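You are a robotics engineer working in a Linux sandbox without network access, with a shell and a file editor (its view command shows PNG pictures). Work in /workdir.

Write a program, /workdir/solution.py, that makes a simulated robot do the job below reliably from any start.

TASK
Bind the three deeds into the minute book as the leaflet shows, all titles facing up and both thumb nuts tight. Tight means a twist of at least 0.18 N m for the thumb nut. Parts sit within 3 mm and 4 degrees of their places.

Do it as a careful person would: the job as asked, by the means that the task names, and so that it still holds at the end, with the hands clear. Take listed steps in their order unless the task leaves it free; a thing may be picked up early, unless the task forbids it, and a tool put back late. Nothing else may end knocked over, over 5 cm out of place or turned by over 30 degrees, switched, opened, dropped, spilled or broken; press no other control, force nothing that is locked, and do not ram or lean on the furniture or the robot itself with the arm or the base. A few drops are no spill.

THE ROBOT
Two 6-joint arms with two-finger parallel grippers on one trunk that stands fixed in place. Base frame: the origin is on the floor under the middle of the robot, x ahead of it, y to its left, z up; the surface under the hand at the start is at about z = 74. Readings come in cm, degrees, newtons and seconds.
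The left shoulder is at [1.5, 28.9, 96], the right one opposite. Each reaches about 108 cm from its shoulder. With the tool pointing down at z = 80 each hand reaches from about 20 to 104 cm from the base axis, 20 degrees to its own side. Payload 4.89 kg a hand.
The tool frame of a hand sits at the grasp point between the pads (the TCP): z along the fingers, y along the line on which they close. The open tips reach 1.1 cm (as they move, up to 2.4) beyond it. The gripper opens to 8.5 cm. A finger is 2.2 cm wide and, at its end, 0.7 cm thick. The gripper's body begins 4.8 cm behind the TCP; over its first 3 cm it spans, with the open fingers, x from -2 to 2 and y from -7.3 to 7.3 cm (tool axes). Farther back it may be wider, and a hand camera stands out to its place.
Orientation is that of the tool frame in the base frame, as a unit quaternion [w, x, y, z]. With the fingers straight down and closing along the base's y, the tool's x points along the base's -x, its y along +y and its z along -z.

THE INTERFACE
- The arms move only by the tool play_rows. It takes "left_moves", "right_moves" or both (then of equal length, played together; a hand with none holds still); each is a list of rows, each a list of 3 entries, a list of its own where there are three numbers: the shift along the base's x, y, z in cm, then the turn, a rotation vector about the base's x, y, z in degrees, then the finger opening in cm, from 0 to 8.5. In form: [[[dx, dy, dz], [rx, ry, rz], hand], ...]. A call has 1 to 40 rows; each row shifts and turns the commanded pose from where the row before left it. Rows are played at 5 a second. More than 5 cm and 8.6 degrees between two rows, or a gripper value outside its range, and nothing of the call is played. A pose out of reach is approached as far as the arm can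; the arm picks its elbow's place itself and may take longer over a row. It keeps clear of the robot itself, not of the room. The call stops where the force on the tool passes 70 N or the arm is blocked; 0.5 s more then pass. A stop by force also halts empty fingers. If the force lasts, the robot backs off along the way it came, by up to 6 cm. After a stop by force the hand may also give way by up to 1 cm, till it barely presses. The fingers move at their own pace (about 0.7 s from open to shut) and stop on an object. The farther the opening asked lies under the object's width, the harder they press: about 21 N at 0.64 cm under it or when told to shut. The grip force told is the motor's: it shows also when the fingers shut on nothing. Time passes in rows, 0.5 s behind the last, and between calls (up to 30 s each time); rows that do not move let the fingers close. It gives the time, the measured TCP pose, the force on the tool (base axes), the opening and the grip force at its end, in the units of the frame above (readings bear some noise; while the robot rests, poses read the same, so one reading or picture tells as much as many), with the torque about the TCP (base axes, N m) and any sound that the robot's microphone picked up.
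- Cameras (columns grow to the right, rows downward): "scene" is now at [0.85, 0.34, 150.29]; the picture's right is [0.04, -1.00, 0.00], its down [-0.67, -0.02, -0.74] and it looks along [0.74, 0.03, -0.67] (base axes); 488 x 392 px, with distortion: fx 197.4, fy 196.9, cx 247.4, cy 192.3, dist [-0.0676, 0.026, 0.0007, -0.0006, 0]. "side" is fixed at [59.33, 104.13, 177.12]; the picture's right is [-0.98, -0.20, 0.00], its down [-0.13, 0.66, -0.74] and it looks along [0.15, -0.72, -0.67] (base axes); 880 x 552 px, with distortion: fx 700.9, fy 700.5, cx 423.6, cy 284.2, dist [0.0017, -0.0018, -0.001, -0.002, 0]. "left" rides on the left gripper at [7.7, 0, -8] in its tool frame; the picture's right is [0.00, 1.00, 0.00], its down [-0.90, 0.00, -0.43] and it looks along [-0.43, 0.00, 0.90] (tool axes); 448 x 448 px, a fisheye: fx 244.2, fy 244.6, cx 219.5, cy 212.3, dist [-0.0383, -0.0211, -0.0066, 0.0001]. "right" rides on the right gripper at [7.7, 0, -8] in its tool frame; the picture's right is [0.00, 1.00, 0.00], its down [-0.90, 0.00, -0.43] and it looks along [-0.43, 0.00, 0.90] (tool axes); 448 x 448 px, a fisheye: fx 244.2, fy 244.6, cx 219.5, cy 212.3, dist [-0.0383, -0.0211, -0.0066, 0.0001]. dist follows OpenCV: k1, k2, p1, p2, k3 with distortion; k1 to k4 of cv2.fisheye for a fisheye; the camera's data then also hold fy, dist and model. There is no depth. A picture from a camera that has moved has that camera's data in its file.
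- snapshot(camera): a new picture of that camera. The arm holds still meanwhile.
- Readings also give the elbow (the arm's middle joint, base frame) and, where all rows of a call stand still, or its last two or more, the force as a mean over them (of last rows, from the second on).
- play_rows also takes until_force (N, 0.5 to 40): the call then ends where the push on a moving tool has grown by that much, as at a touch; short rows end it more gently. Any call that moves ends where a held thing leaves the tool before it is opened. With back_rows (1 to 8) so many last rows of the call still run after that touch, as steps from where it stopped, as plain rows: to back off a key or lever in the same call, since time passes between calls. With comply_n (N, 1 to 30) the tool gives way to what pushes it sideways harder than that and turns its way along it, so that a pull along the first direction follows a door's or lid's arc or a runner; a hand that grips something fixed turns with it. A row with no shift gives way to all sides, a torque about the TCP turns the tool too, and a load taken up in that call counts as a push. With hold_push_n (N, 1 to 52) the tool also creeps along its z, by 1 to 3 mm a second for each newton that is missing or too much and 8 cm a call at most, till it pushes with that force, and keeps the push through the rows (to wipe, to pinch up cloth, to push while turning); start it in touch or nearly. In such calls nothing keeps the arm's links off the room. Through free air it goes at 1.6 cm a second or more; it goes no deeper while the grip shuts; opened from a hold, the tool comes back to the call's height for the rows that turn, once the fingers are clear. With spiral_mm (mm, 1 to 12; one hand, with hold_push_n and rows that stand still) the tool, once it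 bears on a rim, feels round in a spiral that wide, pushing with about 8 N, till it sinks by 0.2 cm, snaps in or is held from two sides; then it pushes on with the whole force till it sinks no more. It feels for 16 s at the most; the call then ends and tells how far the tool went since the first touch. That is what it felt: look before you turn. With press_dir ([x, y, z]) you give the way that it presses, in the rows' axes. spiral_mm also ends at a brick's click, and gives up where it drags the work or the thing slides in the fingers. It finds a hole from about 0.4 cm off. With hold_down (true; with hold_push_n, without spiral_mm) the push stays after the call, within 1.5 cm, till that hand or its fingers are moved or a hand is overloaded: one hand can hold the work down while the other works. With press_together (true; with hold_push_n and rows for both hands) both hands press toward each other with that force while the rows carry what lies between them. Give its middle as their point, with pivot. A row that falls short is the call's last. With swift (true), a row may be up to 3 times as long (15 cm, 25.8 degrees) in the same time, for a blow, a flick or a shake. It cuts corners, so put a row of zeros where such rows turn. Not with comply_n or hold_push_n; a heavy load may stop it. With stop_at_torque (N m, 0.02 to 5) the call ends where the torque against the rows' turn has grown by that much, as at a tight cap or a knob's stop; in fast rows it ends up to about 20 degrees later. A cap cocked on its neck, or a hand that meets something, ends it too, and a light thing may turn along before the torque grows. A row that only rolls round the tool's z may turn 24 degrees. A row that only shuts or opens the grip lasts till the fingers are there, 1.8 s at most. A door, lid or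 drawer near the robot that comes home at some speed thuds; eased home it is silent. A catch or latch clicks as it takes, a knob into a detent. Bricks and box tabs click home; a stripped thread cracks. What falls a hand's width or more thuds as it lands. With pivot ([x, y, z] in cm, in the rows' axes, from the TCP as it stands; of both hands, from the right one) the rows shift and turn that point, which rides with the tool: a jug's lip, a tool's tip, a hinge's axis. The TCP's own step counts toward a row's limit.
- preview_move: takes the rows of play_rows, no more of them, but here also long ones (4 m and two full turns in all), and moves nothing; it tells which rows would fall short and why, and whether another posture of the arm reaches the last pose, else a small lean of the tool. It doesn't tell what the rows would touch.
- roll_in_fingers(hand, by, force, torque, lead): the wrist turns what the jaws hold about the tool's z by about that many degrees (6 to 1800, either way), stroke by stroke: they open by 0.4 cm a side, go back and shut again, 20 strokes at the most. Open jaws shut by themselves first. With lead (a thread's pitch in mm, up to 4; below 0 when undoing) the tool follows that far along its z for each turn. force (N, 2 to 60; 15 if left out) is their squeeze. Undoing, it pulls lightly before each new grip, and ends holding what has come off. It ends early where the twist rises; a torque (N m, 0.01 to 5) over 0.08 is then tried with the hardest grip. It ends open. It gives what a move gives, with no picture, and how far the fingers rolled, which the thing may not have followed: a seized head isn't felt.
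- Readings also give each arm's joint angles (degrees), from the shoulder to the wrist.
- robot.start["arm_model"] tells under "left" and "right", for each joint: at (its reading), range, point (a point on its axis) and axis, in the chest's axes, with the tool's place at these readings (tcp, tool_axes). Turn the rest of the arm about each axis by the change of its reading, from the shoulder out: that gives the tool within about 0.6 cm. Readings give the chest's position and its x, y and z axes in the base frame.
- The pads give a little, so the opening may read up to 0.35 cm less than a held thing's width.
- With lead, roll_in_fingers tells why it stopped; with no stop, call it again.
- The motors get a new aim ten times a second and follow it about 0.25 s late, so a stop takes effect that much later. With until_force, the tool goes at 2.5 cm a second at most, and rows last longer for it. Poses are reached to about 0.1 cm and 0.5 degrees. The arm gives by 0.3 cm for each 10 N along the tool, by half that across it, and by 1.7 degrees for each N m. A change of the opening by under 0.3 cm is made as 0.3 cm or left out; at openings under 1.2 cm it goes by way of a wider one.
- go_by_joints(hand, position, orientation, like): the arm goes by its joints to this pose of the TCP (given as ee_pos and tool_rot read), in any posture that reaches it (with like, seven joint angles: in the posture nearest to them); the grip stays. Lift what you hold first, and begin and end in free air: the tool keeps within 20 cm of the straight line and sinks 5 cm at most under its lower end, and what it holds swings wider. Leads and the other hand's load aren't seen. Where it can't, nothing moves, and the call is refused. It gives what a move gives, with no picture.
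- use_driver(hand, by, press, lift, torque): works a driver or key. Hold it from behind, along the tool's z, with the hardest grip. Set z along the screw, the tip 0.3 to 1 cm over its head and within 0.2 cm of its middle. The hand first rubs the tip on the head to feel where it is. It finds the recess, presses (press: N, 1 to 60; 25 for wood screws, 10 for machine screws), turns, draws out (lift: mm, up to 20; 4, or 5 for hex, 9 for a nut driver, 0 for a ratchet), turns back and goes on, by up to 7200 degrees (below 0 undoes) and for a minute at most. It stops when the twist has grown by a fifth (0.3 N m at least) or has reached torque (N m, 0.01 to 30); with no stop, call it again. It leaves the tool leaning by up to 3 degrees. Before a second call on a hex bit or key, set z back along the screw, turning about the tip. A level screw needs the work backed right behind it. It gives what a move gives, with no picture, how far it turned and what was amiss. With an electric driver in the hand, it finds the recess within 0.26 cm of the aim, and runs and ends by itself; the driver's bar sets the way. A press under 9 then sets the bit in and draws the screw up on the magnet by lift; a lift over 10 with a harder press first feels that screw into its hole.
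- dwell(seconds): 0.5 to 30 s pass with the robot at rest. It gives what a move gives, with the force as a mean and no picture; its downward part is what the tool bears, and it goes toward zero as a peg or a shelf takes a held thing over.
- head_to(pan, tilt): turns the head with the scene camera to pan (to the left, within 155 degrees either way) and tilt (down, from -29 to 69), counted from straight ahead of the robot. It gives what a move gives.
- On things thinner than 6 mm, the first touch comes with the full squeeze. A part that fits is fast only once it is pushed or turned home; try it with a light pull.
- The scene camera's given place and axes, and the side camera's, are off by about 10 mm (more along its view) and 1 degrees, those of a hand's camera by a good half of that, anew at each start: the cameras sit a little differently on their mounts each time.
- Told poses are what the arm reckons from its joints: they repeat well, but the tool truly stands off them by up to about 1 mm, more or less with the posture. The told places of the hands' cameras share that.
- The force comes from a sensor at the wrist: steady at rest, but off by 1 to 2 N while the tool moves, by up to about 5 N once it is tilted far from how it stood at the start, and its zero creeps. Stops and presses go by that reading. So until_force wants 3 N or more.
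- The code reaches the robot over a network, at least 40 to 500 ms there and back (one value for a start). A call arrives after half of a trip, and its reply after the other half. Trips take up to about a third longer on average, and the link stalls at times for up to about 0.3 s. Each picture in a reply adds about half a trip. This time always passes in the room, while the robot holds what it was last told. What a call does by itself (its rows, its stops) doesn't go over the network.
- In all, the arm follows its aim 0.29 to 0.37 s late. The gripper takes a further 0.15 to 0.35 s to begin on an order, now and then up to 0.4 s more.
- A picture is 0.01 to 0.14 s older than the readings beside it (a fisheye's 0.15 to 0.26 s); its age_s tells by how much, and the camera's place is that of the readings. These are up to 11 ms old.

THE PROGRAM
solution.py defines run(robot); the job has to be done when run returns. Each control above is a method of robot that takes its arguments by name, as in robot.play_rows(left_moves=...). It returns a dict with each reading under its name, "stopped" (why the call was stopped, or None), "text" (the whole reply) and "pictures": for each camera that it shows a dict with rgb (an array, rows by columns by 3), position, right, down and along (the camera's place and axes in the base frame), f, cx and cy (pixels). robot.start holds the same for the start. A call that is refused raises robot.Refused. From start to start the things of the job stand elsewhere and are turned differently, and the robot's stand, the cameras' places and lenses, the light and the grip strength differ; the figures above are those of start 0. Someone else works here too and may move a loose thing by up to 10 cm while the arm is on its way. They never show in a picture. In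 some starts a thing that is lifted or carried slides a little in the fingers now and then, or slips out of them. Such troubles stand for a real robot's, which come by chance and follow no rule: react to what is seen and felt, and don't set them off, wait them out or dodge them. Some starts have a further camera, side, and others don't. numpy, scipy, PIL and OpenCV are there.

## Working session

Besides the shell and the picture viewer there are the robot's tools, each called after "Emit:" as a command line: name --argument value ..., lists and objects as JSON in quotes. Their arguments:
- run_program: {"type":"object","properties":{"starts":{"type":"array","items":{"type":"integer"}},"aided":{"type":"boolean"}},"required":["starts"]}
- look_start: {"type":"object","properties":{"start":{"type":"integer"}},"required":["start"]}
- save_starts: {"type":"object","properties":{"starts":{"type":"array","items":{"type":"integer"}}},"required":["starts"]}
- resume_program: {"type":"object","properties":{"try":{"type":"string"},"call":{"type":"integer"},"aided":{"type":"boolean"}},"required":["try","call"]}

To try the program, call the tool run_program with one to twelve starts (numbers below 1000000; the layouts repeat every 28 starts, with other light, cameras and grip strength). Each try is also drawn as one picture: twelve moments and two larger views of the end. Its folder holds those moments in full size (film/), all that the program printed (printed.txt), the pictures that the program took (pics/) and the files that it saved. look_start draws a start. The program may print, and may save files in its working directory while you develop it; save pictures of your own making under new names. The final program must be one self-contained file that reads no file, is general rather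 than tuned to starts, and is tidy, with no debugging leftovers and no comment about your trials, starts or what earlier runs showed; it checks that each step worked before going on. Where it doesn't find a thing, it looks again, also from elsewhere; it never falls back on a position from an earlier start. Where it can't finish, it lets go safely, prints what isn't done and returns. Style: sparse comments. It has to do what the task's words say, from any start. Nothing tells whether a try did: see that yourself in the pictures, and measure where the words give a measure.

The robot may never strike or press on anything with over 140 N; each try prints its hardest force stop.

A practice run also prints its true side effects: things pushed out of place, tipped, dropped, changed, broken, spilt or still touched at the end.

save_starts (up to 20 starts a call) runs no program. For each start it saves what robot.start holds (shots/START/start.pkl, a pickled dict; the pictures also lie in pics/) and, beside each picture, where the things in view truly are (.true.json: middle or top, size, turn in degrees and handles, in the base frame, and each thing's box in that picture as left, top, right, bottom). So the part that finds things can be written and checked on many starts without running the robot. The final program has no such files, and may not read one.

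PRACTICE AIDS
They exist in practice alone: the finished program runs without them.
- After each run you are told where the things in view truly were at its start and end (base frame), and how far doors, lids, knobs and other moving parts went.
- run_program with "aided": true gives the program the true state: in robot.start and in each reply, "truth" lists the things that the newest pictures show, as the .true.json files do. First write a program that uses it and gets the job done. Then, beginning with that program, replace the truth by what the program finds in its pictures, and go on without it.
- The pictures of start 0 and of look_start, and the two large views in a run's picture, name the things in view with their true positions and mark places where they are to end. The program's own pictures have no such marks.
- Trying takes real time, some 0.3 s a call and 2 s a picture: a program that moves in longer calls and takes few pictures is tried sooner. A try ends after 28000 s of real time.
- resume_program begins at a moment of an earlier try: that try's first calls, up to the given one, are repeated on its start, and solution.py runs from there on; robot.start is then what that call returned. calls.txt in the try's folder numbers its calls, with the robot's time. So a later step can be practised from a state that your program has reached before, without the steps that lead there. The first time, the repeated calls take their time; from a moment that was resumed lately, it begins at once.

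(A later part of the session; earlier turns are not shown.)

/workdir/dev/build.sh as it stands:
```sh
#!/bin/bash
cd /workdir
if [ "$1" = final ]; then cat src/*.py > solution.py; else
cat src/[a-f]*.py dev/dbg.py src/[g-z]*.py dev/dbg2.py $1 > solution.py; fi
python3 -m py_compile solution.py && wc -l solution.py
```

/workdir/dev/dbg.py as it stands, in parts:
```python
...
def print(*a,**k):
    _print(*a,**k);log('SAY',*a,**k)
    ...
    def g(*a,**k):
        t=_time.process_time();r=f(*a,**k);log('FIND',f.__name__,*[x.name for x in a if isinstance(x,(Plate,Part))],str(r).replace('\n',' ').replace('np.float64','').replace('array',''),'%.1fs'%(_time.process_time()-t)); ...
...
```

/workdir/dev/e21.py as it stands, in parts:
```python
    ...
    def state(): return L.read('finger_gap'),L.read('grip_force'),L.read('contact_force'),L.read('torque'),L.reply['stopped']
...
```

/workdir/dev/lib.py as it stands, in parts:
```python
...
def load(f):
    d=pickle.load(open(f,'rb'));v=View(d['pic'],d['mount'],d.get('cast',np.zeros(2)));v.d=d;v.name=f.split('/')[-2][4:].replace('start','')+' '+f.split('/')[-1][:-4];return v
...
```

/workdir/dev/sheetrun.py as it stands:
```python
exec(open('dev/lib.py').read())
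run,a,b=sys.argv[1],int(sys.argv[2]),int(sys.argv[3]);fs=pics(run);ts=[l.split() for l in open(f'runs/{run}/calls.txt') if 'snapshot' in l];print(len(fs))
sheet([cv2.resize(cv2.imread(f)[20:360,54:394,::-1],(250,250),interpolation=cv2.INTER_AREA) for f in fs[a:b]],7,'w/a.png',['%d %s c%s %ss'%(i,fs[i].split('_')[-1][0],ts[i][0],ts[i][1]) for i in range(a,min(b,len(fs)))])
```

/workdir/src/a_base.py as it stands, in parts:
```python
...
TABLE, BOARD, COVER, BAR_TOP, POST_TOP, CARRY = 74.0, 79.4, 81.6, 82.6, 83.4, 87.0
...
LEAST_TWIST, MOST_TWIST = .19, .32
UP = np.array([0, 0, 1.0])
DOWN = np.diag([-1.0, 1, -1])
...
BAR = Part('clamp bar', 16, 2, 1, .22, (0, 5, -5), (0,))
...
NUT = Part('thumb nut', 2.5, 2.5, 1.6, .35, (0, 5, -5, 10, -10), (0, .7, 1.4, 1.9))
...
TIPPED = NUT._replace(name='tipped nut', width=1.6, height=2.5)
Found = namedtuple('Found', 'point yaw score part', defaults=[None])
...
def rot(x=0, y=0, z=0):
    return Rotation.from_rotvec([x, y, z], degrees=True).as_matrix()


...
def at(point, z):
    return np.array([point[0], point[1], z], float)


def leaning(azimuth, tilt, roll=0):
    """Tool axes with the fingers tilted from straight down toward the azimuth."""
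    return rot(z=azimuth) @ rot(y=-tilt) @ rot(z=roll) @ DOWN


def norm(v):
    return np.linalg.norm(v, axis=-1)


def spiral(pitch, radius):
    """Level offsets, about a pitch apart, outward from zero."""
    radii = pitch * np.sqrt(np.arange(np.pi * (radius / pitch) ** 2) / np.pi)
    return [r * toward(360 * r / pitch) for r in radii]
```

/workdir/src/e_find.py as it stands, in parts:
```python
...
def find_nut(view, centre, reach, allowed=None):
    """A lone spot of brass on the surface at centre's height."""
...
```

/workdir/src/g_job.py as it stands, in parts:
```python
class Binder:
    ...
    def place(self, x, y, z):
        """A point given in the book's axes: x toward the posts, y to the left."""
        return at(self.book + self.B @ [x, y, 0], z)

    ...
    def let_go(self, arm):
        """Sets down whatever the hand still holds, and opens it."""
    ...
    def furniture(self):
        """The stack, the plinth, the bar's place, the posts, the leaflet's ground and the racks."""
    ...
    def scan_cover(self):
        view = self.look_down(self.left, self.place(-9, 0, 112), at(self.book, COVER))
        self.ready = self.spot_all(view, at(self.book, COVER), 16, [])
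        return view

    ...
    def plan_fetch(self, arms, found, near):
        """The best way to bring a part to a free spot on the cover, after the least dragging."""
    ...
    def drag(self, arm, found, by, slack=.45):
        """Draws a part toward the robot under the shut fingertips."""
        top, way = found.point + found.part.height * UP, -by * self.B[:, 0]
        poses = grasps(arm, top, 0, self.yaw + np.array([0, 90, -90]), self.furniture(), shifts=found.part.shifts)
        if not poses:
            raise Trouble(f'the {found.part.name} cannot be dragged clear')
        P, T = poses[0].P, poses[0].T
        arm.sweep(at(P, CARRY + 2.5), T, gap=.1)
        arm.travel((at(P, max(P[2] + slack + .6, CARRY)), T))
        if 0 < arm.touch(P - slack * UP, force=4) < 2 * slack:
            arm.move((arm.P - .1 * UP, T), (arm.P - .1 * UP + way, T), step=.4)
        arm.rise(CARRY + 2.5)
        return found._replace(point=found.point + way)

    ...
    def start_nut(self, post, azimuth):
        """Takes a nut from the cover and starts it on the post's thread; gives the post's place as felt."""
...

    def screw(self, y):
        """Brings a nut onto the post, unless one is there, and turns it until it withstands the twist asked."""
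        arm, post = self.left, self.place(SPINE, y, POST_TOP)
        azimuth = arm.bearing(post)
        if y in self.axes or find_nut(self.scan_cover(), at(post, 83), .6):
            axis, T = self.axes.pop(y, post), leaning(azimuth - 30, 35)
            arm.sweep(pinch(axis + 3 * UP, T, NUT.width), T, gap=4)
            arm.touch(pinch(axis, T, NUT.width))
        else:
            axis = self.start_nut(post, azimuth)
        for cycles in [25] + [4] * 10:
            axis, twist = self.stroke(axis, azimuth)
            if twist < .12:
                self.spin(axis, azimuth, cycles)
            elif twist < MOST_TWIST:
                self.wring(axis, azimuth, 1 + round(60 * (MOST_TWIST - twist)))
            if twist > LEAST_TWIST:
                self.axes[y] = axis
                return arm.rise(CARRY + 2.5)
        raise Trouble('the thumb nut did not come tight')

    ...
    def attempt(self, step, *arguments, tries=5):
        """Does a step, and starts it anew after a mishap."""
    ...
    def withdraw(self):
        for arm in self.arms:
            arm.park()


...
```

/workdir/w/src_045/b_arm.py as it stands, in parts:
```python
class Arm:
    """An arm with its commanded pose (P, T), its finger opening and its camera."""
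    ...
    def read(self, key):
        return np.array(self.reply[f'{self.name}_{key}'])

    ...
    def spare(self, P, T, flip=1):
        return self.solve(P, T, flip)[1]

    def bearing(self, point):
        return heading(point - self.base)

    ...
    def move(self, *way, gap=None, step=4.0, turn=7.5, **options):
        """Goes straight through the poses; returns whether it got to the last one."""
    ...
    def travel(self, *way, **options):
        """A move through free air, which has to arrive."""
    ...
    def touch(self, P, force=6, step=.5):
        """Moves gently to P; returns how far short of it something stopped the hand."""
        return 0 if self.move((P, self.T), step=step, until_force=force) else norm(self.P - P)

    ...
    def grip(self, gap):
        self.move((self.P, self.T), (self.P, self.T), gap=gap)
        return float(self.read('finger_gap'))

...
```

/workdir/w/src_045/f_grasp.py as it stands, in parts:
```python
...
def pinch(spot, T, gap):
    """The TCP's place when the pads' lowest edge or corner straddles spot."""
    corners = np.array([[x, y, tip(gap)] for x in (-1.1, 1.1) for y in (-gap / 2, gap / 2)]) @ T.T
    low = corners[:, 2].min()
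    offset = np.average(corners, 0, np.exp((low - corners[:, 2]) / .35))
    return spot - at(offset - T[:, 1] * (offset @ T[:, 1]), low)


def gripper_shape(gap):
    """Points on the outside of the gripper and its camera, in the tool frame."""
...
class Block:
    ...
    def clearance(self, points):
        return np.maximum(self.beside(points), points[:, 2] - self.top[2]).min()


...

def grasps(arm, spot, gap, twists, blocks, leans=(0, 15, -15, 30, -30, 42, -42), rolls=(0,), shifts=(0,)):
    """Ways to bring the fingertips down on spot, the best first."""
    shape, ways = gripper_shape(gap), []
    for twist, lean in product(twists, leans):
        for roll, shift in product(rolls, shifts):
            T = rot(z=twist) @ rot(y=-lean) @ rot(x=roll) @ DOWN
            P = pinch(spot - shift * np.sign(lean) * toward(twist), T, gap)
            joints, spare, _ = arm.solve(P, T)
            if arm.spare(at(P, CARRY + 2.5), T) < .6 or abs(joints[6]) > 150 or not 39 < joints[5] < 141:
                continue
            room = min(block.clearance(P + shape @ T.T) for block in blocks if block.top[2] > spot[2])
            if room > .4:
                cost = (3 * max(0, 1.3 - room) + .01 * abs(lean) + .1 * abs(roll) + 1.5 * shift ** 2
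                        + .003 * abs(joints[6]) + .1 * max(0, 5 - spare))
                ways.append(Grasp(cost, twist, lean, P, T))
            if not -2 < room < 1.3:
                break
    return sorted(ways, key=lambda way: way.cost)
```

```bash
cd /workdir; grep -n -A200 'SAY' runs/049_start540/log.txt | grep -v '^[0-9]*-  t=' | cut -c1-250 | sed -n 1,14p; echo; grep -v '^  t=' runs/049_start37/log.txt | grep -A60 'STEP fit_bar' | sed -E 's/\|.*(clamp[^;]*;).*/\1/' | grep -v 'None [0-9]' | cut -c1-170 | sed -n 1,48p; python3 dev/sheetrun.py 049_start540 42 56
```

```text
347:SAY the left arm did not get through (stopped in row 6 (left hand): the held thing left the tool; the commanded pose is now the measured one); trying again
352-STEP screw -4 t=596
354-LOOK v048 left | yellow punched deed [79.1, 29.4, 79.7] y-87.0 t0.0 z[79.4, 80.0]; green punched deed [79.1, 29.4, 80.3] y-87.0 t0.0 z[80.0, 80.6]; blue punched deed [79.2, 29.4, 80.9] y-87.0 t0.0 z[80.6, 81.2]; red book cover [79.2, 29.4, 81.4] 
355-FIND find_nut Found(point=([79.27, 26.11, 81.6 ]), yaw=0, score=np.float32(0.97079617), part=thumb nut) 0.2s
356-FIND find_nut None 0.0s
357-FIND find_bar None 0.7s
358-FIND find_nut Found(point=([87.75, 26.86, 83.  ]), yaw=165, score=np.float32(0.59929925), part=tipped nut) 0.2s
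372:SAY the thumb nut is not on its post; trying again
378-STEP screw -4 t=633
380-LOOK v049 left | yellow punched deed [79.1, 29.3, 79.7] y-87.0 t0.0 z[79.4, 80.0]; green punched deed [79.1, 29.3, 80.3] y-87.0 t0.0 z[80.0, 80.6]; blue punched deed [79.2, 29.3, 80.9] y-87.0 t0.0 z[80.6, 81.2]; red book cover [79.2, 29.3, 81.4] 
381-FIND find_nut Found(point=([79.31, 25.95, 81.6 ]), yaw=0, score=np.float32(0.9845911), part=thumb nut) 0.2s
382-FIND find_nut None 0.0s
383-FIND find_bar None 0.6s
384-FIND find_nut Found(point=([87.91, 26.5 , 83.  ]), yaw=205, score=np.float32(0.9120821), part=tipped nut) 0.2s

STEP fit_bar t=464
LOOK v038 left clamp bar [68.5, 19.9, 74.5] y95.0 t0.0 z[74.0, 75.0];
FIND find_nut Found(point=([84.07, 28.64, 81.6 ]), yaw=0, score=np.float32(1.0), part=thumb nut) 0.2s
FIND find_nut Found(point=([84.03, 21.64, 81.6 ]), yaw=0, score=np.float32(0.98378307), part=thumb nut) 0.2s
STEP thread_bar t=467
STEP staged clamp bar 89.21430119987409 t=467
LOOK v039 left clamp bar [68.5, 19.9, 74.5] y95.0 t0.0 z[74.0, 75.0];
FIND find_nut Found(point=([84.07, 28.64, 81.6 ]), yaw=0, score=np.float32(1.0), part=thumb nut) 0.2s
FIND find_nut Found(point=([84.03, 21.64, 81.6 ]), yaw=0, score=np.float32(0.98536116), part=thumb nut) 0.2s
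LOOK v040 left clamp bar [68.5, 19.9, 74.5] y95.0 t0.0 z[74.0, 75.0];
FIND find_bar Found(point=([68.57, 19.89, 74.  ]), yaw=(94.5), score=(0.2921464058456751), part=clamp bar) 6.2s
STEP fetch clamp bar t=474
LOOK v041 left clamp bar [68.5, 19.9, 74.5] y95.0 t0.0 z[74.0, 75.0];
FIND find_bar Found(point=([68.45, 20.07, 74.  ]), yaw=(96.0), score=(0.9981828710006029), part=clamp bar) 0.1s
STEP drag left clamp bar 1.5 t=485
LOOK v042 left clamp bar [67.1, 19.9, 74.5] y97.0 t0.0 z[74.0, 75.0];
FIND find_bar Found(point=([67.01, 20.  , 74.  ]), yaw=(97.0), score=(1.0376492111806574), part=clamp bar) 0.1s
STEP seize left clamp bar t=502
SAY the left arm did not get through (stopped in row 4 (left hand): the held thing left the tool; the commanded pose is now the measured one); trying again
STEP fit_bar t=520
LOOK v043 left clamp bar [70.2, 13.8, 74.5] y91.0 t0.0 z[74.0, 75.0];
FIND find_nut Found(point=([84.11, 28.64, 81.6 ]), yaw=0, score=np.float32(1.0), part=thumb nut) 0.2s
FIND find_nut Found(point=([84.07, 21.64, 81.6 ]), yaw=0, score=np.float32(0.9507112), part=thumb nut) 0.2s
STEP thread_bar t=523
STEP staged clamp bar 89.21430119987409 t=523
LOOK v044 left clamp bar [70.2, 13.8, 74.5] y91.0 t0.0 z[74.0, 75.0];
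FIND find_nut Found(point=([84.11, 28.64, 81.6 ]), yaw=0, score=np.float32(1.0), part=thumb nut) 0.2s
FIND find_nut Found(point=([84.07, 21.64, 81.6 ]), yaw=0, score=np.float32(0.94605976), part=thumb nut) 0.2s
LOOK v045 left clamp bar [70.2, 13.8, 74.5] y91.0 t0.0 z[74.0, 75.0];
FIND find_bar Found(point=([70.32, 13.83, 74.  ]), yaw=(90.0), score=(0.2599220728420596), part=clamp bar) 6.3s
STEP fetch clamp bar t=530
LOOK v046 left clamp bar [70.2, 13.8, 74.5] y91.0 t0.0 z[74.0, 75.0];
FIND find_bar Found(point=([70.17, 13.98, 74.  ]), yaw=(92.0), score=(0.9937315913751619), part=clamp bar) 0.1s
STEP drag left clamp bar 3.5 t=542
SAY the clamp bar cannot be dragged clear; trying again
STEP fit_bar t=548
LOOK v047 left clamp bar [70.2, 13.8, 74.5] y91.0 t0.0 z[74.0, 75.0];
FIND find_nut Found(point=([84.11, 28.64, 81.6 ]), yaw=0, score=np.float32(1.0), part=thumb nut) 0.2s
FIND find_nut Found(point=([84.03, 21.64, 81.6 ]), yaw=0, score=np.float32(0.9844939), part=thumb nut) 0.2s
STEP thread_bar t=550
STEP staged clamp bar 89.21430119987409 t=550
LOOK v048 left clamp bar [70.2, 13.8, 74.5] y91.0 t0.0 z[74.0, 75.0];
FIND find_nut Found(point=([84.11, 28.64, 81.6 ]), yaw=0, score=np.float32(1.0), part=thumb nut) 0.2s
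FIND find_nut Found(point=([84.03, 21.64, 81.6 ]), yaw=0, score=np.float32(0.98590815), part=thumb nut) 0.2s
LOOK v049 left clamp bar [70.2, 13.8, 74.5] y91.0 t0.0 z[74.0, 75.0];
FIND find_bar Found(point=([70.27, 13.83, 74.  ]), yaw=(90.0), score=(0.23326249755111092), part=clamp bar) 6.3s
STEP fetch clamp bar t=558
LOOK v050 left clamp bar [70.2, 13.8, 74.5] y91.0 t0.0 z[74.0, 75.0];
62
```

View /workdir/w/a.png

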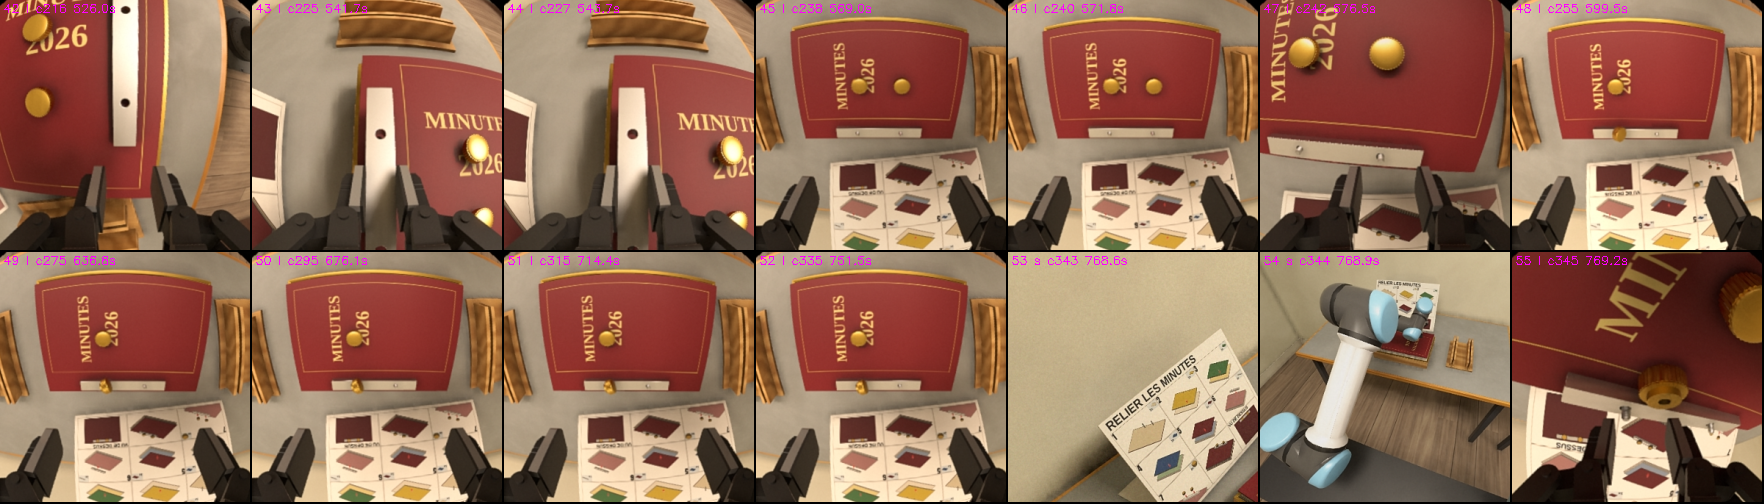

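```bash
cd /workdir && sed -n 338,347p runs/049_start540/log.txt | cut -c1-200;  grep 'LOOK v04[89]\|LOOK v05' runs/049_start540/log.txt | sed -E 's/\|.*clamp[^;]*;(.*)back.*/\1/' | cut -c1-200; grep 'FIND find_nut.*83\. ' runs/049_start540/log.txt | cut -c1-150;  sed -n 359,372p runs/049_start540/log.txt | cut -c1-200
cat > dev/t39.py <<'E'
exec(open('dev/lib.py').read())
class R: start=pickle.load(open('shots/37/start.pkl','rb'))
def restore(run):
    d=pickle.load(open(f'/workdir/runs/{run}/state.pkl','rb'));job=Binder(R);job.__dict__.update(d['job'])
    job.racks={k:{n:Found(*p) for n,p in v.items()} for k,v in d['racks'].items()};return job
job=restore('049_start37');f=Found(np.array([70.17,13.98,74]),92,1,BAR);print((f.point-job.book)@job.B)
for arm in job.arms:
  for back in (0,.3,.6):
    top=f.point+UP-back*job.B[:,0]
    print(arm.name,back,[(round(g.cost,1),round(g.twist),g.lean) for g in grasps(arm,top,0,job.yaw+np.array([0,90,-90]),job.furniture())][:4],[(round(g.cost,1),round(g.twist),g.lean) for g in grasps(arm,top,0,job.yaw+np.array([0,90,-90]),job.furniture(),rolls=(0,8,-8,16,-16))][:4])
for tw in (0,90):
  for lean in (0,15,30):
    T=rot(z=job.yaw+tw)@rot(y=-lean)@DOWN;P=pinch(f.point+UP,T,0);print(tw,lean,[round(b.clearance(P+gripper_shape(0)@T.T),2) for b in job.furniture()[:2]])
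E
python3 dev/t39.py
```

```text
FIND find_nut Found(point=([78.79, 32.95, 81.6 ]), yaw=0, score=np.float32(0.995693), part=thumb nut) 0.2s
STEP seize left thumb nut t=576
  t=579 l [78.26 32.82 89.5 ] dP [-0.07 -0.06 -0.  ] dR [ 0.3 -0.  -0.1] F [-0.8, -0.4, -1.2] M [0.1, -0.2, 0.03] g 3.53 0.1
  t=580 l [78.3  32.77 87.02] dP [-0.03 -0.11  0.02] dR [ 0.2  0.1 -0.2] F [-1.0, -0.4, -0.4] M [0.06, -0.18, 0.02] g 3.53 0.0
  t=581 l [78.36 32.92 87.04] dP [0.03 0.04 0.04] dR [ 0.2  0.1 -0.2] F [-1.3, -0.6, -0.7] M [0.08, -0.23, 0.04] g 3.53 0.0
  t=583 l [78.37 32.93 84.46] dP [0.04 0.05 0.  ] dR [ 0.2  0.1 -0.2] F [-0.9, -0.5, -0.4] M [0.06, -0.16, 0.05] g 3.53 0.0
  t=585 l [78.36 32.93 84.46] dP [0.03 0.05 0.  ] dR [ 0.2  0.1 -0.2] F [-1.0, -0.6, -0.4] M [0.03, -0.17, 0.04] g 2.48 35.0
  t=586 l [78.29 32.93 87.54] dP [-0.04  0.05 -0.02] dR [ 0.2 -0.1 -0.1] F [-1.0, 0.1, -1.4] M [0.02, -0.2, -0.02] g 2.48 35.1
  t=588 l [88.08 25.99 87.65] dP [0. 0. 0.] dR [0. 0. 0.] F [-1.4, 0.4, 0.9] M [-0.01, -0.27, -0.01] g 0.0 25.9 NOTOK q [  4  45   0  82 162  98  10] stopped in row 6 (left hand): the held thing left 
SAY the left arm did not get through (stopped in row 6 (left hand): the held thing left the tool; the commanded pose is now the measured one); trying again
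LOOK v048 left  thumb nut [79.3, 26.1, 82.4] y-16.0 t0.0 z[81.6, 83.2]; thumb nut [87.8, 26.9, 83.8] y-4.0 t51.0 z[82.0, 85.5]; 
LOOK v049 left  thumb nut [79.3, 26.0, 82.4] y-16.0 t0.0 z[81.6, 83.2]; thumb nut [87.8, 26.7, 83.8] y28.0 t88.0 z[82.1, 85.6]; 
LOOK v050 left  thumb nut [79.3, 26.0, 82.4] y-16.0 t0.0 z[81.6, 83.2]; thumb nut [87.9, 26.7, 83.8] y27.0 t86.0 z[82.1, 85.6]; 
LOOK v051 left  thumb nut [79.3, 26.0, 82.4] y-16.0 t0.0 z[81.6, 83.2]; thumb nut [88.0, 26.8, 83.8] y27.0 t88.0 z[82.1, 85.6]; 
LOOK v052 left  thumb nut [79.3, 26.0, 82.4] y-16.0 t0.0 z[81.6, 83.2]; thumb nut [88.1, 26.8, 83.8] y23.0 t86.0 z[82.1, 85.6]; 
LOOK v053 left  thumb nut [79.3, 26.0, 82.4] y-16.0 t0.0 z[81.6, 83.2]; thumb nut [85.6, 26.5, 82.4] y101.0 t180.0 z[81.6, 83.2]; 
FIND find_nut Found(point=([87.75, 26.86, 83.  ]), yaw=165, score=np.float32(0.59929925), part=tipped nut) 0.2s
FIND find_nut Found(point=([87.91, 26.5 , 83.  ]), yaw=205, score=np.float32(0.9120821), part=tipped nut) 0.2s
FIND find_nut Found(point=([87.99, 26.58, 83.  ]), yaw=200, score=np.float32(0.91050607), part=tipped nut) 0.2s
FIND find_nut Found(point=([88.07, 26.7 , 83.  ]), yaw=200, score=np.float32(0.8513222), part=tipped nut) 0.1s
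  t=603 l [88.13 26.32 88.94] dP [-0.03 -0.01  0.03] dR [0.1 0.  0. ] F [-0.5, -1.0, -0.3] M [0.09, -0.09, 0.07] g 3.99 0.0
  t=605 l [88.17 26.33 85.91] dP [0.01 0.   0.  ] dR [-0.   0.1 -0. ] F [-0.6, -0.6, -0.6] M [0.02, -0.1, 0.05] g 3.99 0.0
  t=606 l [88.21 26.4  85.85] dP [-0.01  0.01 -0.06] dR [ 0.1 -0.  -0.1] F [-0.1, -0.8, -0.4] M [0.05, -0.01, 0.02] g 3.99 0.1
  t=608 l [88.16 26.33 85.92] dP [0.   0.   0.01] dR [0.  0.1 0.1] F [-0.8, -0.4, -0.2] M [0.02, -0.14, 0.05] g 3.99 0.1
  t=609 l [88.12 26.31 85.95] dP [0.01 0.05 0.04] dR [-0.1  0.1  0.1] F [-1.0, -0.5, -0.2] M [0.03, -0.15, 0.07] g 3.99 0.2
  t=610 l [88.07 26.18 85.87] dP [-0.01 -0.01 -0.04] dR [-0.1 -0.3  0.1] F [-0.7, -0.1, -0.2] M [-0.01, -0.11, 0.0] g 3.99 0.1
  t=612 l [88.04 26.13 85.91] dP [-0.02  0.02  0.  ] dR [-0.3  0.2  0.2] F [-1.0, -0.5, -0.7] M [0.04, -0.19, 0.04] g 3.99 0.1
  t=613 l [87.98 26.07 85.87] dP [-0.07  0.04 -0.04] dR [-0.  -0.  -0.1] F [-0.8, -0.1, -0.8] M [0.02, -0.19, 0.0] g 3.99 0.1
  t=614 l [88.04 25.96 85.85] dP [-0.02  0.01 -0.06] dR [-0.1 -0.2  0.1] F [-1.0, 0.0, -0.7] M [0.0, -0.21, 0.03] g 3.99 0.0
  t=616 l [88.06 25.9  85.89] dP [-0.02  0.03 -0.02] dR [-0.1 -0.2 -0.2] F [-0.8, 1.2, -1.0] M [-0.01, -0.16, -0.03] g 3.99 0.1
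  t=617 l [88.14 25.81 85.91] dP [0.03 0.01 0.  ] dR [-0.1 -0.3 -0.1] F [-1.4, 1.3, -0.8] M [0.05, -0.21, -0.03] g 3.99 0.1
  t=618 l [88.12 25.8  85.38] dP [0.02 0.   0.01] dR [-0.2 -0.3 -0.2] F [-0.6, 0.1, -0.8] M [0.04, -0.14, 0.02] g 3.99 0.1
  t=624 l [87.87 26.34 85.44] dP [-0.23  0.54  0.07] dR [0.7 0.2 0.4] F [-11.4, 12.4, 2.0] M [0.21, -0.01, 0.02] g 2.15 34.6
SAY the thumb nut is not on its post; trying again
[-13.67 -11.33  -5.4 ]
left 0 [] []
left 0.3 [(np.float64(3.1), -1, 42)] [(np.float64(3.1), -1, 42), (np.float64(3.7), -91, 0), (np.float64(4.5), -91, -15), (np.float64(4.5), -91, 15)]
left 0.6 [(np.float64(2.2), -1, 0), (np.float64(2.2), -1, 42), (np.float64(2.5), -1, 15), (np.float64(2.8), -1, 30)] [(np.float64(2.2), -1, 0), (np.float64(2.2), -1, 42), (np.float64(2.5), -1, 15), (np.float64(2.8), -1, 30)]
right 0 [] []
right 0.3 [(np.float64(3.2), -1, 42)] [(np.float64(3.2), -1, 42), (np.float64(3.6), 89, 0), (np.float64(3.9), -91, 0), (np.float64(4.4), 89, -15)]
right 0.6 [(np.float64(2.3), -1, 0), (np.float64(2.3), -1, 42), (np.float64(2.5), -1, 15), (np.float64(2.8), -1, 30)] [(np.float64(2.3), -1, 0), (np.float64(2.3), -1, 42), (np.float64(2.5), -1, 15), (np.float64(2.8), -1, 30)]
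0 0 [np.float64(0.52), np.float64(0.4)]
0 15 [np.float64(0.79), np.float64(-0.06)]
0 30 [np.float64(0.74), np.float64(-0.11)]
90 0 [np.float64(-1.08), np.float64(0.4)]
90 15 [np.float64(-1.08), np.float64(0.08)]
90 30 [np.float64(-1.08), np.float64(-0.52)]
```

```bash
cd /workdir && python3 - <<'E'
def sub(f,a,b):
    f=f if '/' in f else 'src/'+f+'.py';s=open(f).read();assert s.count(a)==1,(f,a,s.count(a));open(f,'w').write(s.replace(a,b))
sub('g_job','''        poses = grasps(arm, top, 0, self.yaw + np.array([0, 90, -90]), self.furniture(), shifts=found.part.shifts)
        if not poses:
            raise''','''        for offset in spiral(.3, found.part.width / 2 + .3):
            leans, shifts = (LEANS, found.part.shifts) if norm(offset) < .1 else ((0,), (0,))
            poses = grasps(arm, top + offset, 0, self.yaw + np.r_[0, 90, -90], self.furniture(), leans, shifts=shifts)
            if poses:
                break
        else:
            raise''')
sub('f_grasp','leans=(0, 15, -15, 30, -30, 42, -42),','leans=LEANS,')
sub('a_base','''UP = np.array''','''LEANS = (0, 15, -15, 30, -30, 42, -42)
UP = np.array''')
sub('g_job','''    def screw(self, y):
''','''    def straddle(self, point, azimuth):
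        """Lowers the open fingers round a nut, to just over the post's top."""
        T = leaning(azimuth, 35)
        P = pinch(at(point, POST_TOP + .15), T, NUT.width)
        self.left.sweep(P + 3 * UP, T, gap=4)
        self.left.touch(P)

    def bears_nut(self, post, azimuth):
        """Whether a nut at the post withstands a light pull; one that doesn't is put back on the cover."""
        arm, found = self.left, find_nut(self.scan_cover(), at(post, 83), 1.6)
        if not found:
            return False
        turn = (found.yaw - azimuth + 45) % 90 - 45 if found.part is TIPPED else -30
        self.straddle(found.point, azimuth + np.clip(turn, -40, 40))
        low = arm.P
        if arm.grip(0) > 1 and arm.touch(low + UP, force=5, step=.1):
            arm.move((low, arm.T))
            arm.grip(4)
            return True
        arm.travel((low + 3 * UP, arm.T), (self.place(-6, 0, low[2] + 3), arm.T), step=2)
        self.let_go(arm)
        return False

    def screw(self, y):
''')
sub('g_job','''        if y in self.axes or find_nut(self.scan_cover(), at(post, 83), .6):
            axis, T = self.axes.pop(y, post), leaning(azimuth - 30, 35)
            arm.sweep(pinch(axis + 3 * UP, T, NUT.width), T, gap=4)
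            arm.touch(pinch(axis, T, NUT.width))
        else:
            axis = self.start_nut(post, azimuth)
''','''        if y in self.axes:
            axis = self.axes.pop(y)
            self.straddle(axis, azimuth - 30)
        else:
            axis = post if self.bears_nut(post, azimuth) else self.start_nut(post, azimuth)
''')
sub('g_job','tries=5','tries=7')
E
cat >> dev/t39.py <<'E'
print()
class Stop(Exception): pass
def sweep(s,P,T,**k): raise Stop(P,T)
Arm.sweep=sweep
for part,x,y,yaw in [(BAR,-13.67,-11.3,92),(BAR,-12.85,0,90),(BAR,-13.2,5,92),(BAR,-3,17.2,0),(BAR,-3,-17.2,0),(BAR,4,17.5,1),(BAR,4,-17.5,1),(NUT,-13.1,0,0),(NUT,0,17.45,0),(NUT,8,-17.45,0),(NUT,13.2,0,0),(NUT,15,4,0),(TIPPED,-12.7,0,90),(TIPPED,0,17.1,0)]:
    f=Found(job.place(x,y,74),job.yaw+yaw,1,part);t=time.time()
    try: p=job.plan_fetch(job.arms,f,[]);print(part.name,x,y,p.arm.name,'drag',p.drag,end=' ');p.drag and job.drag(p.arm,f,p.drag);print()
    except Stop as e: print((e.args[0]-f.point)@job.B,e.args[1][:,2],'%.0fs'%(time.time()-t))
    except Trouble as e: print(part.name,x,y,e)
E
python3 dev/t39.py | tail -14; grep -n 'left the tool' -c runs/049_start540/calls.txt; sed -n 246,256p runs/049_start540/calls.txt; awk '$2>505 && $2<525' runs/049_start37/calls.txt; cat dev/restore.py
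```

```text
clamp bar -13.67 -11.3 left drag 3 [-0.45  0.01 15.5 ] [ 0.  0. -1.] 0s
clamp bar -12.85 0 left drag 4 clamp bar -12.85 0 the clamp bar cannot be dragged clear
clamp bar -13.2 5 left drag 4 [-0.94  0.41 15.5 ] [ 0.  0. -1.] 0s
clamp bar -3 17.2 left drag 12 [ 0.2   1.25 15.5 ] [ 0.  0. -1.] 0s
clamp bar -3 -17.2 left drag 12 clamp bar -3 -17.2 the clamp bar cannot be dragged clear
clamp bar 4 17.5 left drag 20 [ 0.04  0.97 15.5 ] [ 0.  0. -1.] 0s
clamp bar 4 -17.5 left drag 20 [-0.33 -1.06 15.5 ] [ 0.  0. -1.] 0s
thumb nut -13.1 0 left drag 0 
thumb nut 0 17.45 left drag 0 
thumb nut 8 -17.45 right drag 0 
thumb nut 13.2 0 the thumb nut cannot be reached
thumb nut 15 4 the thumb nut cannot be reached
tipped nut -12.7 0 left drag 0 
tipped nut 0 17.1 left drag 0 
0
246 583.0 s play_rows
247 584.7 s play_rows
248 585.8 s play_rows
249 588.0 s play_rows
250 589.3 s play_rows
251 591.0 s play_rows
252 592.9 s play_rows
253 596.0 s play_rows
254 598.8 s play_rows
255 599.5 s snapshot
256 603.2 s play_rows
215 509.7 s play_rows
216 511.2 s play_rows
217 512.6 s play_rows
218 513.7 s play_rows
219 515.2 s play_rows
220 517.0 s play_rows
221 520.2 s play_rows
222 523.3 s play_rows
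223 523.9 s snapshot


def restore(robot,run):
    d=_pk.load(open(f'/workdir/runs/{run}/state.pkl','rb'));job=Binder(robot);job.__dict__.update(d['job'])
    job.racks={k:{n:Found(*p) for n,p in v.items()} for k,v in d['racks'].items()}
    for a,(m,c) in zip(job.arms,d['cal']):
        a.mount,a.cast=m,c;g=float(a.read('finger_gap'));a.gap=0 if a.read('grip_force')>5 else min(8.5,round(g,1))
    return job
```

```bash
cd /workdir && sed -i 's/spiral(.3, found.part.width \/ 2 + .3)/spiral(.3, found.part.width \/ 2 + .55)/' src/g_job.py && python3 dev/t39.py | grep '^clamp' && cat > dev/t40.py <<'E'
exec(open('dev/lib.py').read())
class R: start=pickle.load(open('shots/37/start.pkl','rb'))
def restore(run):
    d=pickle.load(open(f'{run}/state.pkl','rb'));job=Binder(R);job.__dict__.update(d['job']);job.barred=True
    job.racks={k:{n:Found(*p) for n,p in v.items()} for k,v in d['racks'].items()};return job
seen=set()
for run in sorted(glob.glob('runs/04[29]_*')):
    L=int(run.split('start')[1])%28
    if L in seen: continue
    seen.add(L);job=restore(run);out=[]
    for x,y in ((13.5,0),(15,-4),(15,4),(18,0),(22,0)):
        pt=job.place(x,y,74.35);s=''
        for leaf in (1,0):
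            bl=job.furniture()
            if not leaf: del bl[5]
            s+='X' if any(grasps(a,pt,3.5,range(0,360,30),bl,rolls=NUT.rolls,shifts=NUT.shifts) for a in job.arms) else '.'
        out.append(s+'(%.0f)'%max(a.spare(at(pt,77),leaning(a.bearing(pt),0)) for a in job.arms))
    print(L,job.book[:2],*out,flush=True)
E
timeout 500 python3 dev/t40.py
cat dev/restore.py > dev/e33.py; cat >> dev/e33.py <<'E'

def run(robot):
    job=restore(robot,'049_start540');job.barred=True
    job.attempt(job.screw,-4);print('first on')
    job.axes={};job.attempt(job.screw,-4);print('again');job.withdraw()
E
dev/build.sh dev/e33.py
```

```text
clamp bar -13.67 -11.3 left drag 3 [-0.45  0.01 15.5 ] [ 0.  0. -1.] 0s
clamp bar -12.85 0 left drag 4 [-1.25  0.45 15.5 ] [ 0.  0. -1.] 0s
clamp bar -13.2 5 left drag 4 [-0.94  0.41 15.5 ] [ 0.  0. -1.] 0s
clamp bar -3 17.2 left drag 12 [ 0.2   1.25 15.5 ] [ 0.  0. -1.] 0s
clamp bar -3 -17.2 left drag 12 [-0.53 -1.3  15.5 ] [ 0.  0. -1.] 0s
clamp bar 4 17.5 left drag 20 [ 0.04  0.97 15.5 ] [ 0.  0. -1.] 0s
clamp bar 4 -17.5 left drag 20 [-0.33 -1.06 15.5 ] [ 0.  0. -1.] 0s
25 [83.65  1.59] ..(-8) ..(-7) ..(-8) ..(-12) ..(-15)
5 [88.9  24.25] ..(-5) ..(-8) ..(-6) ..(-10) ..(-14)
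7 [86.41 20.22] ..(-4) ..(-6) ..(-5) ..(-9) ..(-13)
8 [79.   29.46] ..(5) ..(3) ..(4) .X(1) .X(-3)
10 [83.42 23.64] ..(-0) ..(-3) ..(-1) ..(-5) ..(-9)
12 [84.26  1.99] ..(-8) ..(-8) ..(-9) ..(-12) ..(-16)
14 [79.19 19.74] ..(3) ..(1) ..(3) .X(-1) .X(-5)
15 [82.83 12.09] ..(-3) ..(-5) ..(-3) ..(-7) ..(-11)
18 [86.96 25.03] ..(-3) ..(-6) ..(-4) ..(-8) ..(-12)
20 [82.8  23.93] ..(0) ..(-2) ..(-1) ..(-4) ..(-8)
23 [83.57 17.74] ..(-2) ..(-4) ..(-2) ..(-6) ..(-10)
26 [82.29  5.46] ..(-5) ..(-8) ..(-5) ..(-9) ..(-13)
9 [83.99 25.12] ..(-1) ..(-3) ..(-1) ..(-5) ..(-9)
11 [87.23 13.08] ..(-7) ..(-9) ..(-7) ..(-11) ..(-15)
16 [89.52 17.25] ..(-8) ..(-10) ..(-9) ..(-12) ..(-16)
19 [83.07 26.41] ..(1) ..(-2) ..(-0) ..(-4) .X(-8)
27 [86.67 14.2 ] ..(-6) ..(-8) ..(-6) ..(-10) ..(-14)
17 [82.46  3.82] ..(-6) ..(-7) ..(-6) ..(-10) ..(-14)
1305 solution.py
```

Emit:
resume_program --try "049_start540" --call 253 --aided true

```text
start 540: the program ran to its end; ended at 835 s after 137 calls; force stops 0; side effects: none; picture: runs/050_start540/film.png
truly, at the start (base frame, cm): yellow punched deed middle [86.4, -8.4, 85.5], turned 4.0 degrees; green punched deed middle [80.1, 55.3, 85.5], turned -161.0 degrees; blue punched deed middle [85.8, 0.6, 85.5], turned 4.0 degrees; red book cover middle [77.2, 63.9, 86.0], turned -161.0 degrees; clamp bar middle [61.4, 23.4, 74.5], turned -76.0 degrees; thumb nut middle [61.0, 50.8, 74.8], turned 14.0 degrees; thumb nut middle [67.9, -0.7, 74.8], turned -16.0 degrees; back board middle [79.0, 29.4, 81.2], turned -87.0 degrees
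truly, at the end (base frame, cm): yellow punched deed middle [79.0, 29.4, 79.7], turned -87.0 degrees; green punched deed middle [79.0, 29.4, 80.3], turned -87.0 degrees; blue punched deed middle [79.1, 29.4, 80.9], turned -87.0 degrees; red book cover middle [79.1, 29.4, 81.4], turned -87.0 degrees; clamp bar middle [88.2, 29.8, 82.1], turned -87.0 degrees; thumb nut middle [88.4, 25.9, 83.4], turned -31.0 degrees; thumb nut middle [73.9, 29.1, 82.8], turned -10.0 degrees; deed holder middle [78.6, 59.6, 77.0], turned -71.0 degrees
the left arm did not get through (stopped in row 1 (left hand): the held thing left the tool; the commanded pose is now the measured one); trying again
first on
again
```

```bash
cd /workdir && f=runs/050_start540/log.txt; sed -E 's/\|.*clamp[^;]*;(.*)back.*/\1/' $f | grep -v 'None [0-9]' > w/l.txt; sed -n 1,22p w/l.txt | cut -c1-190; echo ...; n=$(grep -n 'first on' w/l.txt | cut -d: -f1); sed -n "$n,+14p" w/l.txt | cut -c1-190; grep 'STROKE\|SAY' w/l.txt | cut -c1-100
```

```text
STEP screw -4 t=596
  t=600 l [ 78.81  29.51 105.26] dP [0.02 0.05 0.04] dR [0.4 0.3 0.1] F [-0.3, -0.4, 0.1] M [0.05, -0.04, 0.01] g 8.51 0.1
LOOK v000 left  thumb nut [79.3, 26.1, 82.4] y-16.0 t0.0 z[81.6, 83.2]; thumb nut [87.8, 26.9, 83.8] y-4.0 t51.0 z[82.0, 85.5]; 
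FIND find_nut Found(point=([79.31, 26.03, 81.6 ]), yaw=0, score=np.float32(0.9834584), part=thumb nut) 0.2s
FIND find_nut Found(point=([87.75, 26.82, 83.  ]), yaw=170, score=np.float32(0.99820465), part=tipped nut) 0.2s
  t=603 l [87.22 26.94 89.16] dP [-0.07  0.04  0.1 ] dR [0.3 0.3 0.3] F [-1.2, -1.1, -1.1] M [0.09, -0.23, 0.12] g 3.99 0.1
  t=605 l [87.25 27.01 86.15] dP [-0.04  0.11  0.09] dR [0.3 0.2 0.2] F [-0.8, -0.4, -0.4] M [0.03, -0.13, 0.04] g 3.99 0.0
  t=607 l [87.24 27.06 86.42] dP [-0.05  0.16  0.36] dR [ 0.2 -0.1  0.2] F [-1.4, 0.5, 3.4] M [0.05, -0.2, 0.08] g 1.68 35.1
  t=610 l [87.28 26.99 87.1 ] dP [-0.01  0.09  0.04] dR [0.3 0.3 0.1] F [-1.2, -0.5, -1.8] M [0.04, -0.27, 0.04] g 1.68 35.1
  t=613 l [73.   29.19 89.13] dP [0.   0.07 0.07] dR [0.3 0.3 0.1] F [-0.6, -0.2, -0.6] M [0.02, -0.1, 0.02] g 1.68 34.2
  t=614 l [73.01 29.18 89.11] dP [0.01 0.06 0.05] dR [0.3 0.3 0.1] F [-0.4, -0.3, -0.6] M [0.03, -0.05, 0.02] g 1.68 34.6
  t=617 l [72.98 29.15 85.41] dP [0. 0. 0.] dR [0. 0. 0.] F [-0.8, -0.4, -0.3] M [0.04, -0.22, 0.08] g 1.68 35.3 NOTOK q [ -3  32   0 114 180  83 -11] stopped in row 10 (left hand): the forc
  t=618 l [72.98 29.15 85.41] dP [0. 0. 0.] dR [0. 0. 0.] F [-0.9, -0.7, -0.4] M [0.09, -0.16, 0.1] g 2.84 0.1
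STEP start_nut -10.958666373635923 t=618
STEP staged thumb nut 9.041333626364077 t=618
  t=621 l [72.97 29.17 89.49] dP [-0.01  0.02 -0.01] dR [0. 0. 0.] F [-1.3, -0.6, -1.1] M [0.03, -0.25, 0.05] g 2.84 0.1
  t=623 l [ 78.83  29.45 105.19] dP [ 0.04 -0.01 -0.03] dR [-0.  0.  0.] F [0.1, -0.4, -0.6] M [0.06, -0.02, 0.01] g 8.51 0.0
LOOK v001 left  thumb nut [79.3, 26.1, 82.4] y-16.0 t0.0 z[81.6, 83.2]; thumb nut [74.0, 29.1, 82.8] y-9.0 t80.0 z[81.1, 84.6]; 
FIND find_nut Found(point=([79.23, 26.03, 81.6 ]), yaw=0, score=np.float32(0.9895279), part=thumb nut) 0.2s
FIND find_nut Found(point=([73.87, 28.83, 81.6 ]), yaw=175, score=np.float32(0.8076351), part=tipped nut) 0.2s
FIND find_bar Found(point=([88.59, 29.87, 81.6 ]), yaw=(94.5), score=(0.16142263787150507), part=clamp bar) 0.7s
  t=627 l [86.85 27.22 89.94] dP [ 0.01 -0.02 -0.06] dR [ 0.1 -0.1  0.2] F [0.1, -0.2, 0.3] M [0.03, 0.04, -0.01] g 3.53 0.0
...
SAY first on
STEP screw -4 t=787
  t=789 l [ 78.77  29.55 105.18] dP [-0.02  0.09 -0.04] dR [-0.4 -0.1  0.1] F [0.5, -1.0, -1.0] M [0.15, 0.02, 0.01] g 8.51 0.0
LOOK v006 left  thumb nut [88.5, 26.0, 83.4] y-27.0 t0.0 z[82.6, 84.2]; thumb nut [73.9, 29.1, 82.8] y-10.0 t80.0 z[81.0, 84.6]; 
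FIND find_nut Found(point=([73.79, 28.99, 81.6 ]), yaw=165, score=np.float32(0.7952333), part=tipped nut) 0.2s
FIND find_nut Found(point=([88.27, 25.94, 83.  ]), yaw=0, score=np.float32(1.0), part=thumb nut) 0.2s
  t=793 l [87.93 26.33 89.07] dP [0.01 0.08 0.01] dR [ 0.  -0.  -0.1] F [-0.4, -0.9, -0.6] M [0.07, -0.11, 0.05] g 3.99 0.1
  t=795 l [87.9  26.33 86.11] dP [-0.02  0.08  0.05] dR [0.1 0.  0. ] F [-0.5, -0.8, -0.3] M [0.05, -0.11, 0.05] g 3.99 0.1
  t=797 l [87.92 26.36 86.11] dP [-0.    0.11  0.05] dR [0.1 0.  0. ] F [1.7, 0.4, -0.2] M [-0.17, 0.01, 0.04] g 2.44 34.5
  t=799 l [87.92 26.35 86.11] dP [0. 0. 0.] dR [0. 0. 0.] F [-2.8, -0.1, -0.1] M [0.2, -0.09, 0.04] g 2.44 34.7 NOTOK q [ -6  46   0  82 153  66 -41] stopped in row 5 (left hand): the force 
  t=800 l [87.92 26.35 86.11] dP [0.   0.1  0.05] dR [0. 0. 0.] F [-1.2, 1.8, -0.2] M [0.01, -0.11, 0.04] g 2.44 34.9
  t=801 l [87.85 26.22 86.12] dP [-0.07 -0.03  0.06] dR [0. 0. 0.] F [-0.1, -1.1, -0.4] M [0.07, -0.06, 0.06] g 3.99 0.1
  t=803 l [87.95 26.29 86.08] dP [-0.02 -0.06  0.02] dR [ 0.2 -0.1 -0. ] F [0.3, -1.1, 0.4] M [0.13, 0.03, 0.01] g 3.99 0.1
  t=804 l [87.93 26.17 86.1 ] dP [ 0.01 -0.08  0.04] dR [ 0.1  0.1 -0.3] F [-0.1, -0.8, -0.6] M [0.04, -0.06, 0.01] g 3.99 0.0
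  t=805 l [87.88 26.13 86.03] dP [-0.01 -0.01 -0.03] dR [-0.1  0.1 -0.2] F [-0.2, -0.7, -0.6] M [0.06, -0.09, 0.03] g 3.99 0.0
SAY the left arm did not get through (stopped in row 1 (left hand): the held thing left the tool; th
STROKE [88.49 25.99 83.4 ] 0.08 (-147.0, [88.5, 26.0, 83.9])
STROKE [88.52 25.96 83.4 ] 0.33 (-27.0, [88.5, 26.0, 83.4])
SAY first on
STROKE [88.49 25.86 83.4 ] 0.35 (-31.0, [88.4, 25.9, 83.4])
SAY again
```

```bash
cd /workdir && cat dev/restore.py > dev/e34.py; cat >> dev/e34.py <<'E'

def run(robot):
    job=restore(robot,'049_start37')
    job.attempt(job.fit_bar);print('bar on');job.withdraw()
E
dev/build.sh dev/e34.py
```

```text
1304 solution.py
```

Emit:
resume_program --try "049_start37" --call 221 --aided true

```text
start 37: the program ran to its end; ended at 655 s after 78 calls; force stops 0; side effects: none; picture: runs/051_start37/film.png
truly, at the start (base frame, cm): yellow punched deed middle [77.5, -14.2, 85.5], turned -16.0 degrees; green punched deed middle [91.5, 54.7, 85.5], turned 165.0 degrees; blue punched deed middle [80.0, -5.6, 85.5], turned -16.0 degrees; red book cover middle [93.9, 63.4, 86.0], turned 165.0 degrees; clamp bar middle [68.5, 19.9, 74.5], turned 95.0 degrees; thumb nut middle [66.7, 6.6, 74.8], turned 17.0 degrees; thumb nut middle [88.6, 4.4, 74.8], turned 20.0 degrees; deed holder middle [78.8, -9.9, 77.0], turned -106.0 degrees
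truly, at the end (base frame, cm): yellow punched deed middle [84.2, 25.2, 79.7], turned -91.0 degrees; green punched deed middle [84.1, 25.2, 80.3], turned -91.0 degrees; blue punched deed middle [84.1, 25.1, 80.9], turned -91.0 degrees; red book cover middle [84.1, 25.1, 81.4], turned -91.0 degrees; clamp bar middle [93.3, 25.0, 82.1], turned 89.0 degrees; thumb nut middle [84.2, 28.6, 82.4], turned 16.0 degrees; thumb nut middle [84.2, 21.6, 82.4], turned 110.0 degrees
bar on
```

```bash
cd /workdir && for r in runs/042_* runs/049_*; do echo $(basename $r) grip $(grep -E '^  t=[0-9]+ l .* g 2\.4[0-9]* ' $r/log.txt | sed -E 's/.* g 2\.4[0-9]* ([0-9.]+).*/\1/' | sort -n | awk '{a[NR]=$1} END{print a[int(NR/2)]}') : $(grep -E 'STROKE|STEP screw' $r/log.txt | sed -E 's/STROKE \[[^]]*\] ([-0-9.]+).*/\1/; s/STEP screw.*/|/'); done | sort -k3 -n | cut -c1-220; echo; for f in runs/0[345]*/log.txt; do awk -v f=$f '/^STEP (lay|fetch|seize|tip_over|thread_bar|start_nut)/{s=$2" "$3" "$4; if($2=="seize") s=$2" "$4" "$5} /^  t=.*left the tool/{print s}' $f; done | sort | uniq -c
```

```text
049_start37 grip :
049_start81 grip 20.8 : | 0.09 0.08 0.18 0.24 | 0.07 0.05 0.24 | 0.27 | 0.18 0.2 | 0.21 | 0.21
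042_start344 grip 21.7 : | 0.08 0.07 0.21 | 0.11 0.3 | 0.24 | 0.25 | 0.23 | 0.22
042_start341 grip 22.8 : | 0.08 0.23 | 0.05 0.24 | 0.24 | 0.27 | 0.25 | 0.26
042_start359 grip 22.8 : | 0.07 0.23 | | 0.06 0.2 | 0.24 | 0.21 | 0.21 | 0.22
049_start411 grip 22.8 : | 0.06 0.08 0.23 | 0.07 0.09 0.23 | 0.25 | 0.27 | 0.21 | 0.24
042_start350 grip 23.7 : | 0.08 0.25 | | | 0.04 0.29 | 0.26 | 0.28 | 0.27 | 0.28
042_start348 grip 23.8 : | 0.07 0.23 | 0.06 0.27 | 0.24 | 0.24 | 0.23 | 0.23
042_start354 grip 23.8 : | 0.06 0.29 | | | | |
049_start12 grip 25.8 : | | | 0.05 0.22 | 0.04 0.28 | 0.26 | 0.27 | 0.24 | 0.25
042_start346 grip 28.7 : | 0.07 0.31 | 0.07 0.33 | 0.32 | 0.3 | 0.29 | 0.27
049_start544 grip 28.8 : | 0.05 0.33 | 0.06 0.29 | 0.31 | 0.33 | 0.3 | 0.32
042_start305 grip 29.7 : | 0.09 0.06 0.32 | 0.06 0.08 0.22 | 0.3 | 0.29 | 0.27 | 0.27
042_start343 grip 29.8 : | 0.09 0.33 | 0.06 0.33 | 0.33 | 0.32 | 0.29 | 0.32
049_start408 grip 29.8 : | 0.06 0.33 | 0.06 0.31 | 0.32 | 0.33 | 0.32 | 0.32
049_start39 grip 30.8 : | 0.09 0.3 | 0.07 0.36 | 0.33 | 0.32 | 0.29 | 0.34
042_start356 grip 31.7 : | 0.06 0.32 | 0.07 0.36 | 0.31 | 0.33 | 0.32 | 0.32
049_start531 grip 31.8 : | 0.06 0.32 | | 0.1 0.33 | 0.28 | 0.3 | 0.3 | 0.29
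049_start540 grip 34.6 : | | | | |
042_start362 grip 40.7 : | 0.07 0.28 | 0.06 0.1 0.33 | 0.34 | 0.34 | 0.35 | 0.34
049_start549 grip 40.8 : | 0.05 0.06 0.36 | 0.05 0.12 0.35 | 0.33 | 0.35 | 0.39 | 0.33
049_start503 grip 41.8 : | 0.07 0.33 | | 0.07 0.33 | 0.39 | 0.36 | 0.43 | 0.39
049_start541 grip 41.8 : | 0.05 0.32 | 0.09 0.33 | 0.38 | 0.37 | 0.33 | 0.39
042_start351 grip 42.8 : | 0.05 0.34 | 0.06 0.39 | 0.35 | 0.47 | 0.36 | 0.32

      2 fetch clamp bar
      4 fetch thumb nut
      5 lay blue deed
      8 lay green deed
      7 lay red cover
      3 lay yellow deed
      8 seize clamp bar
     20 seize thumb nut
      1 start_nut -14.963394326311882 t=523
      1 start_nut -21.034065265555295 t=664
```

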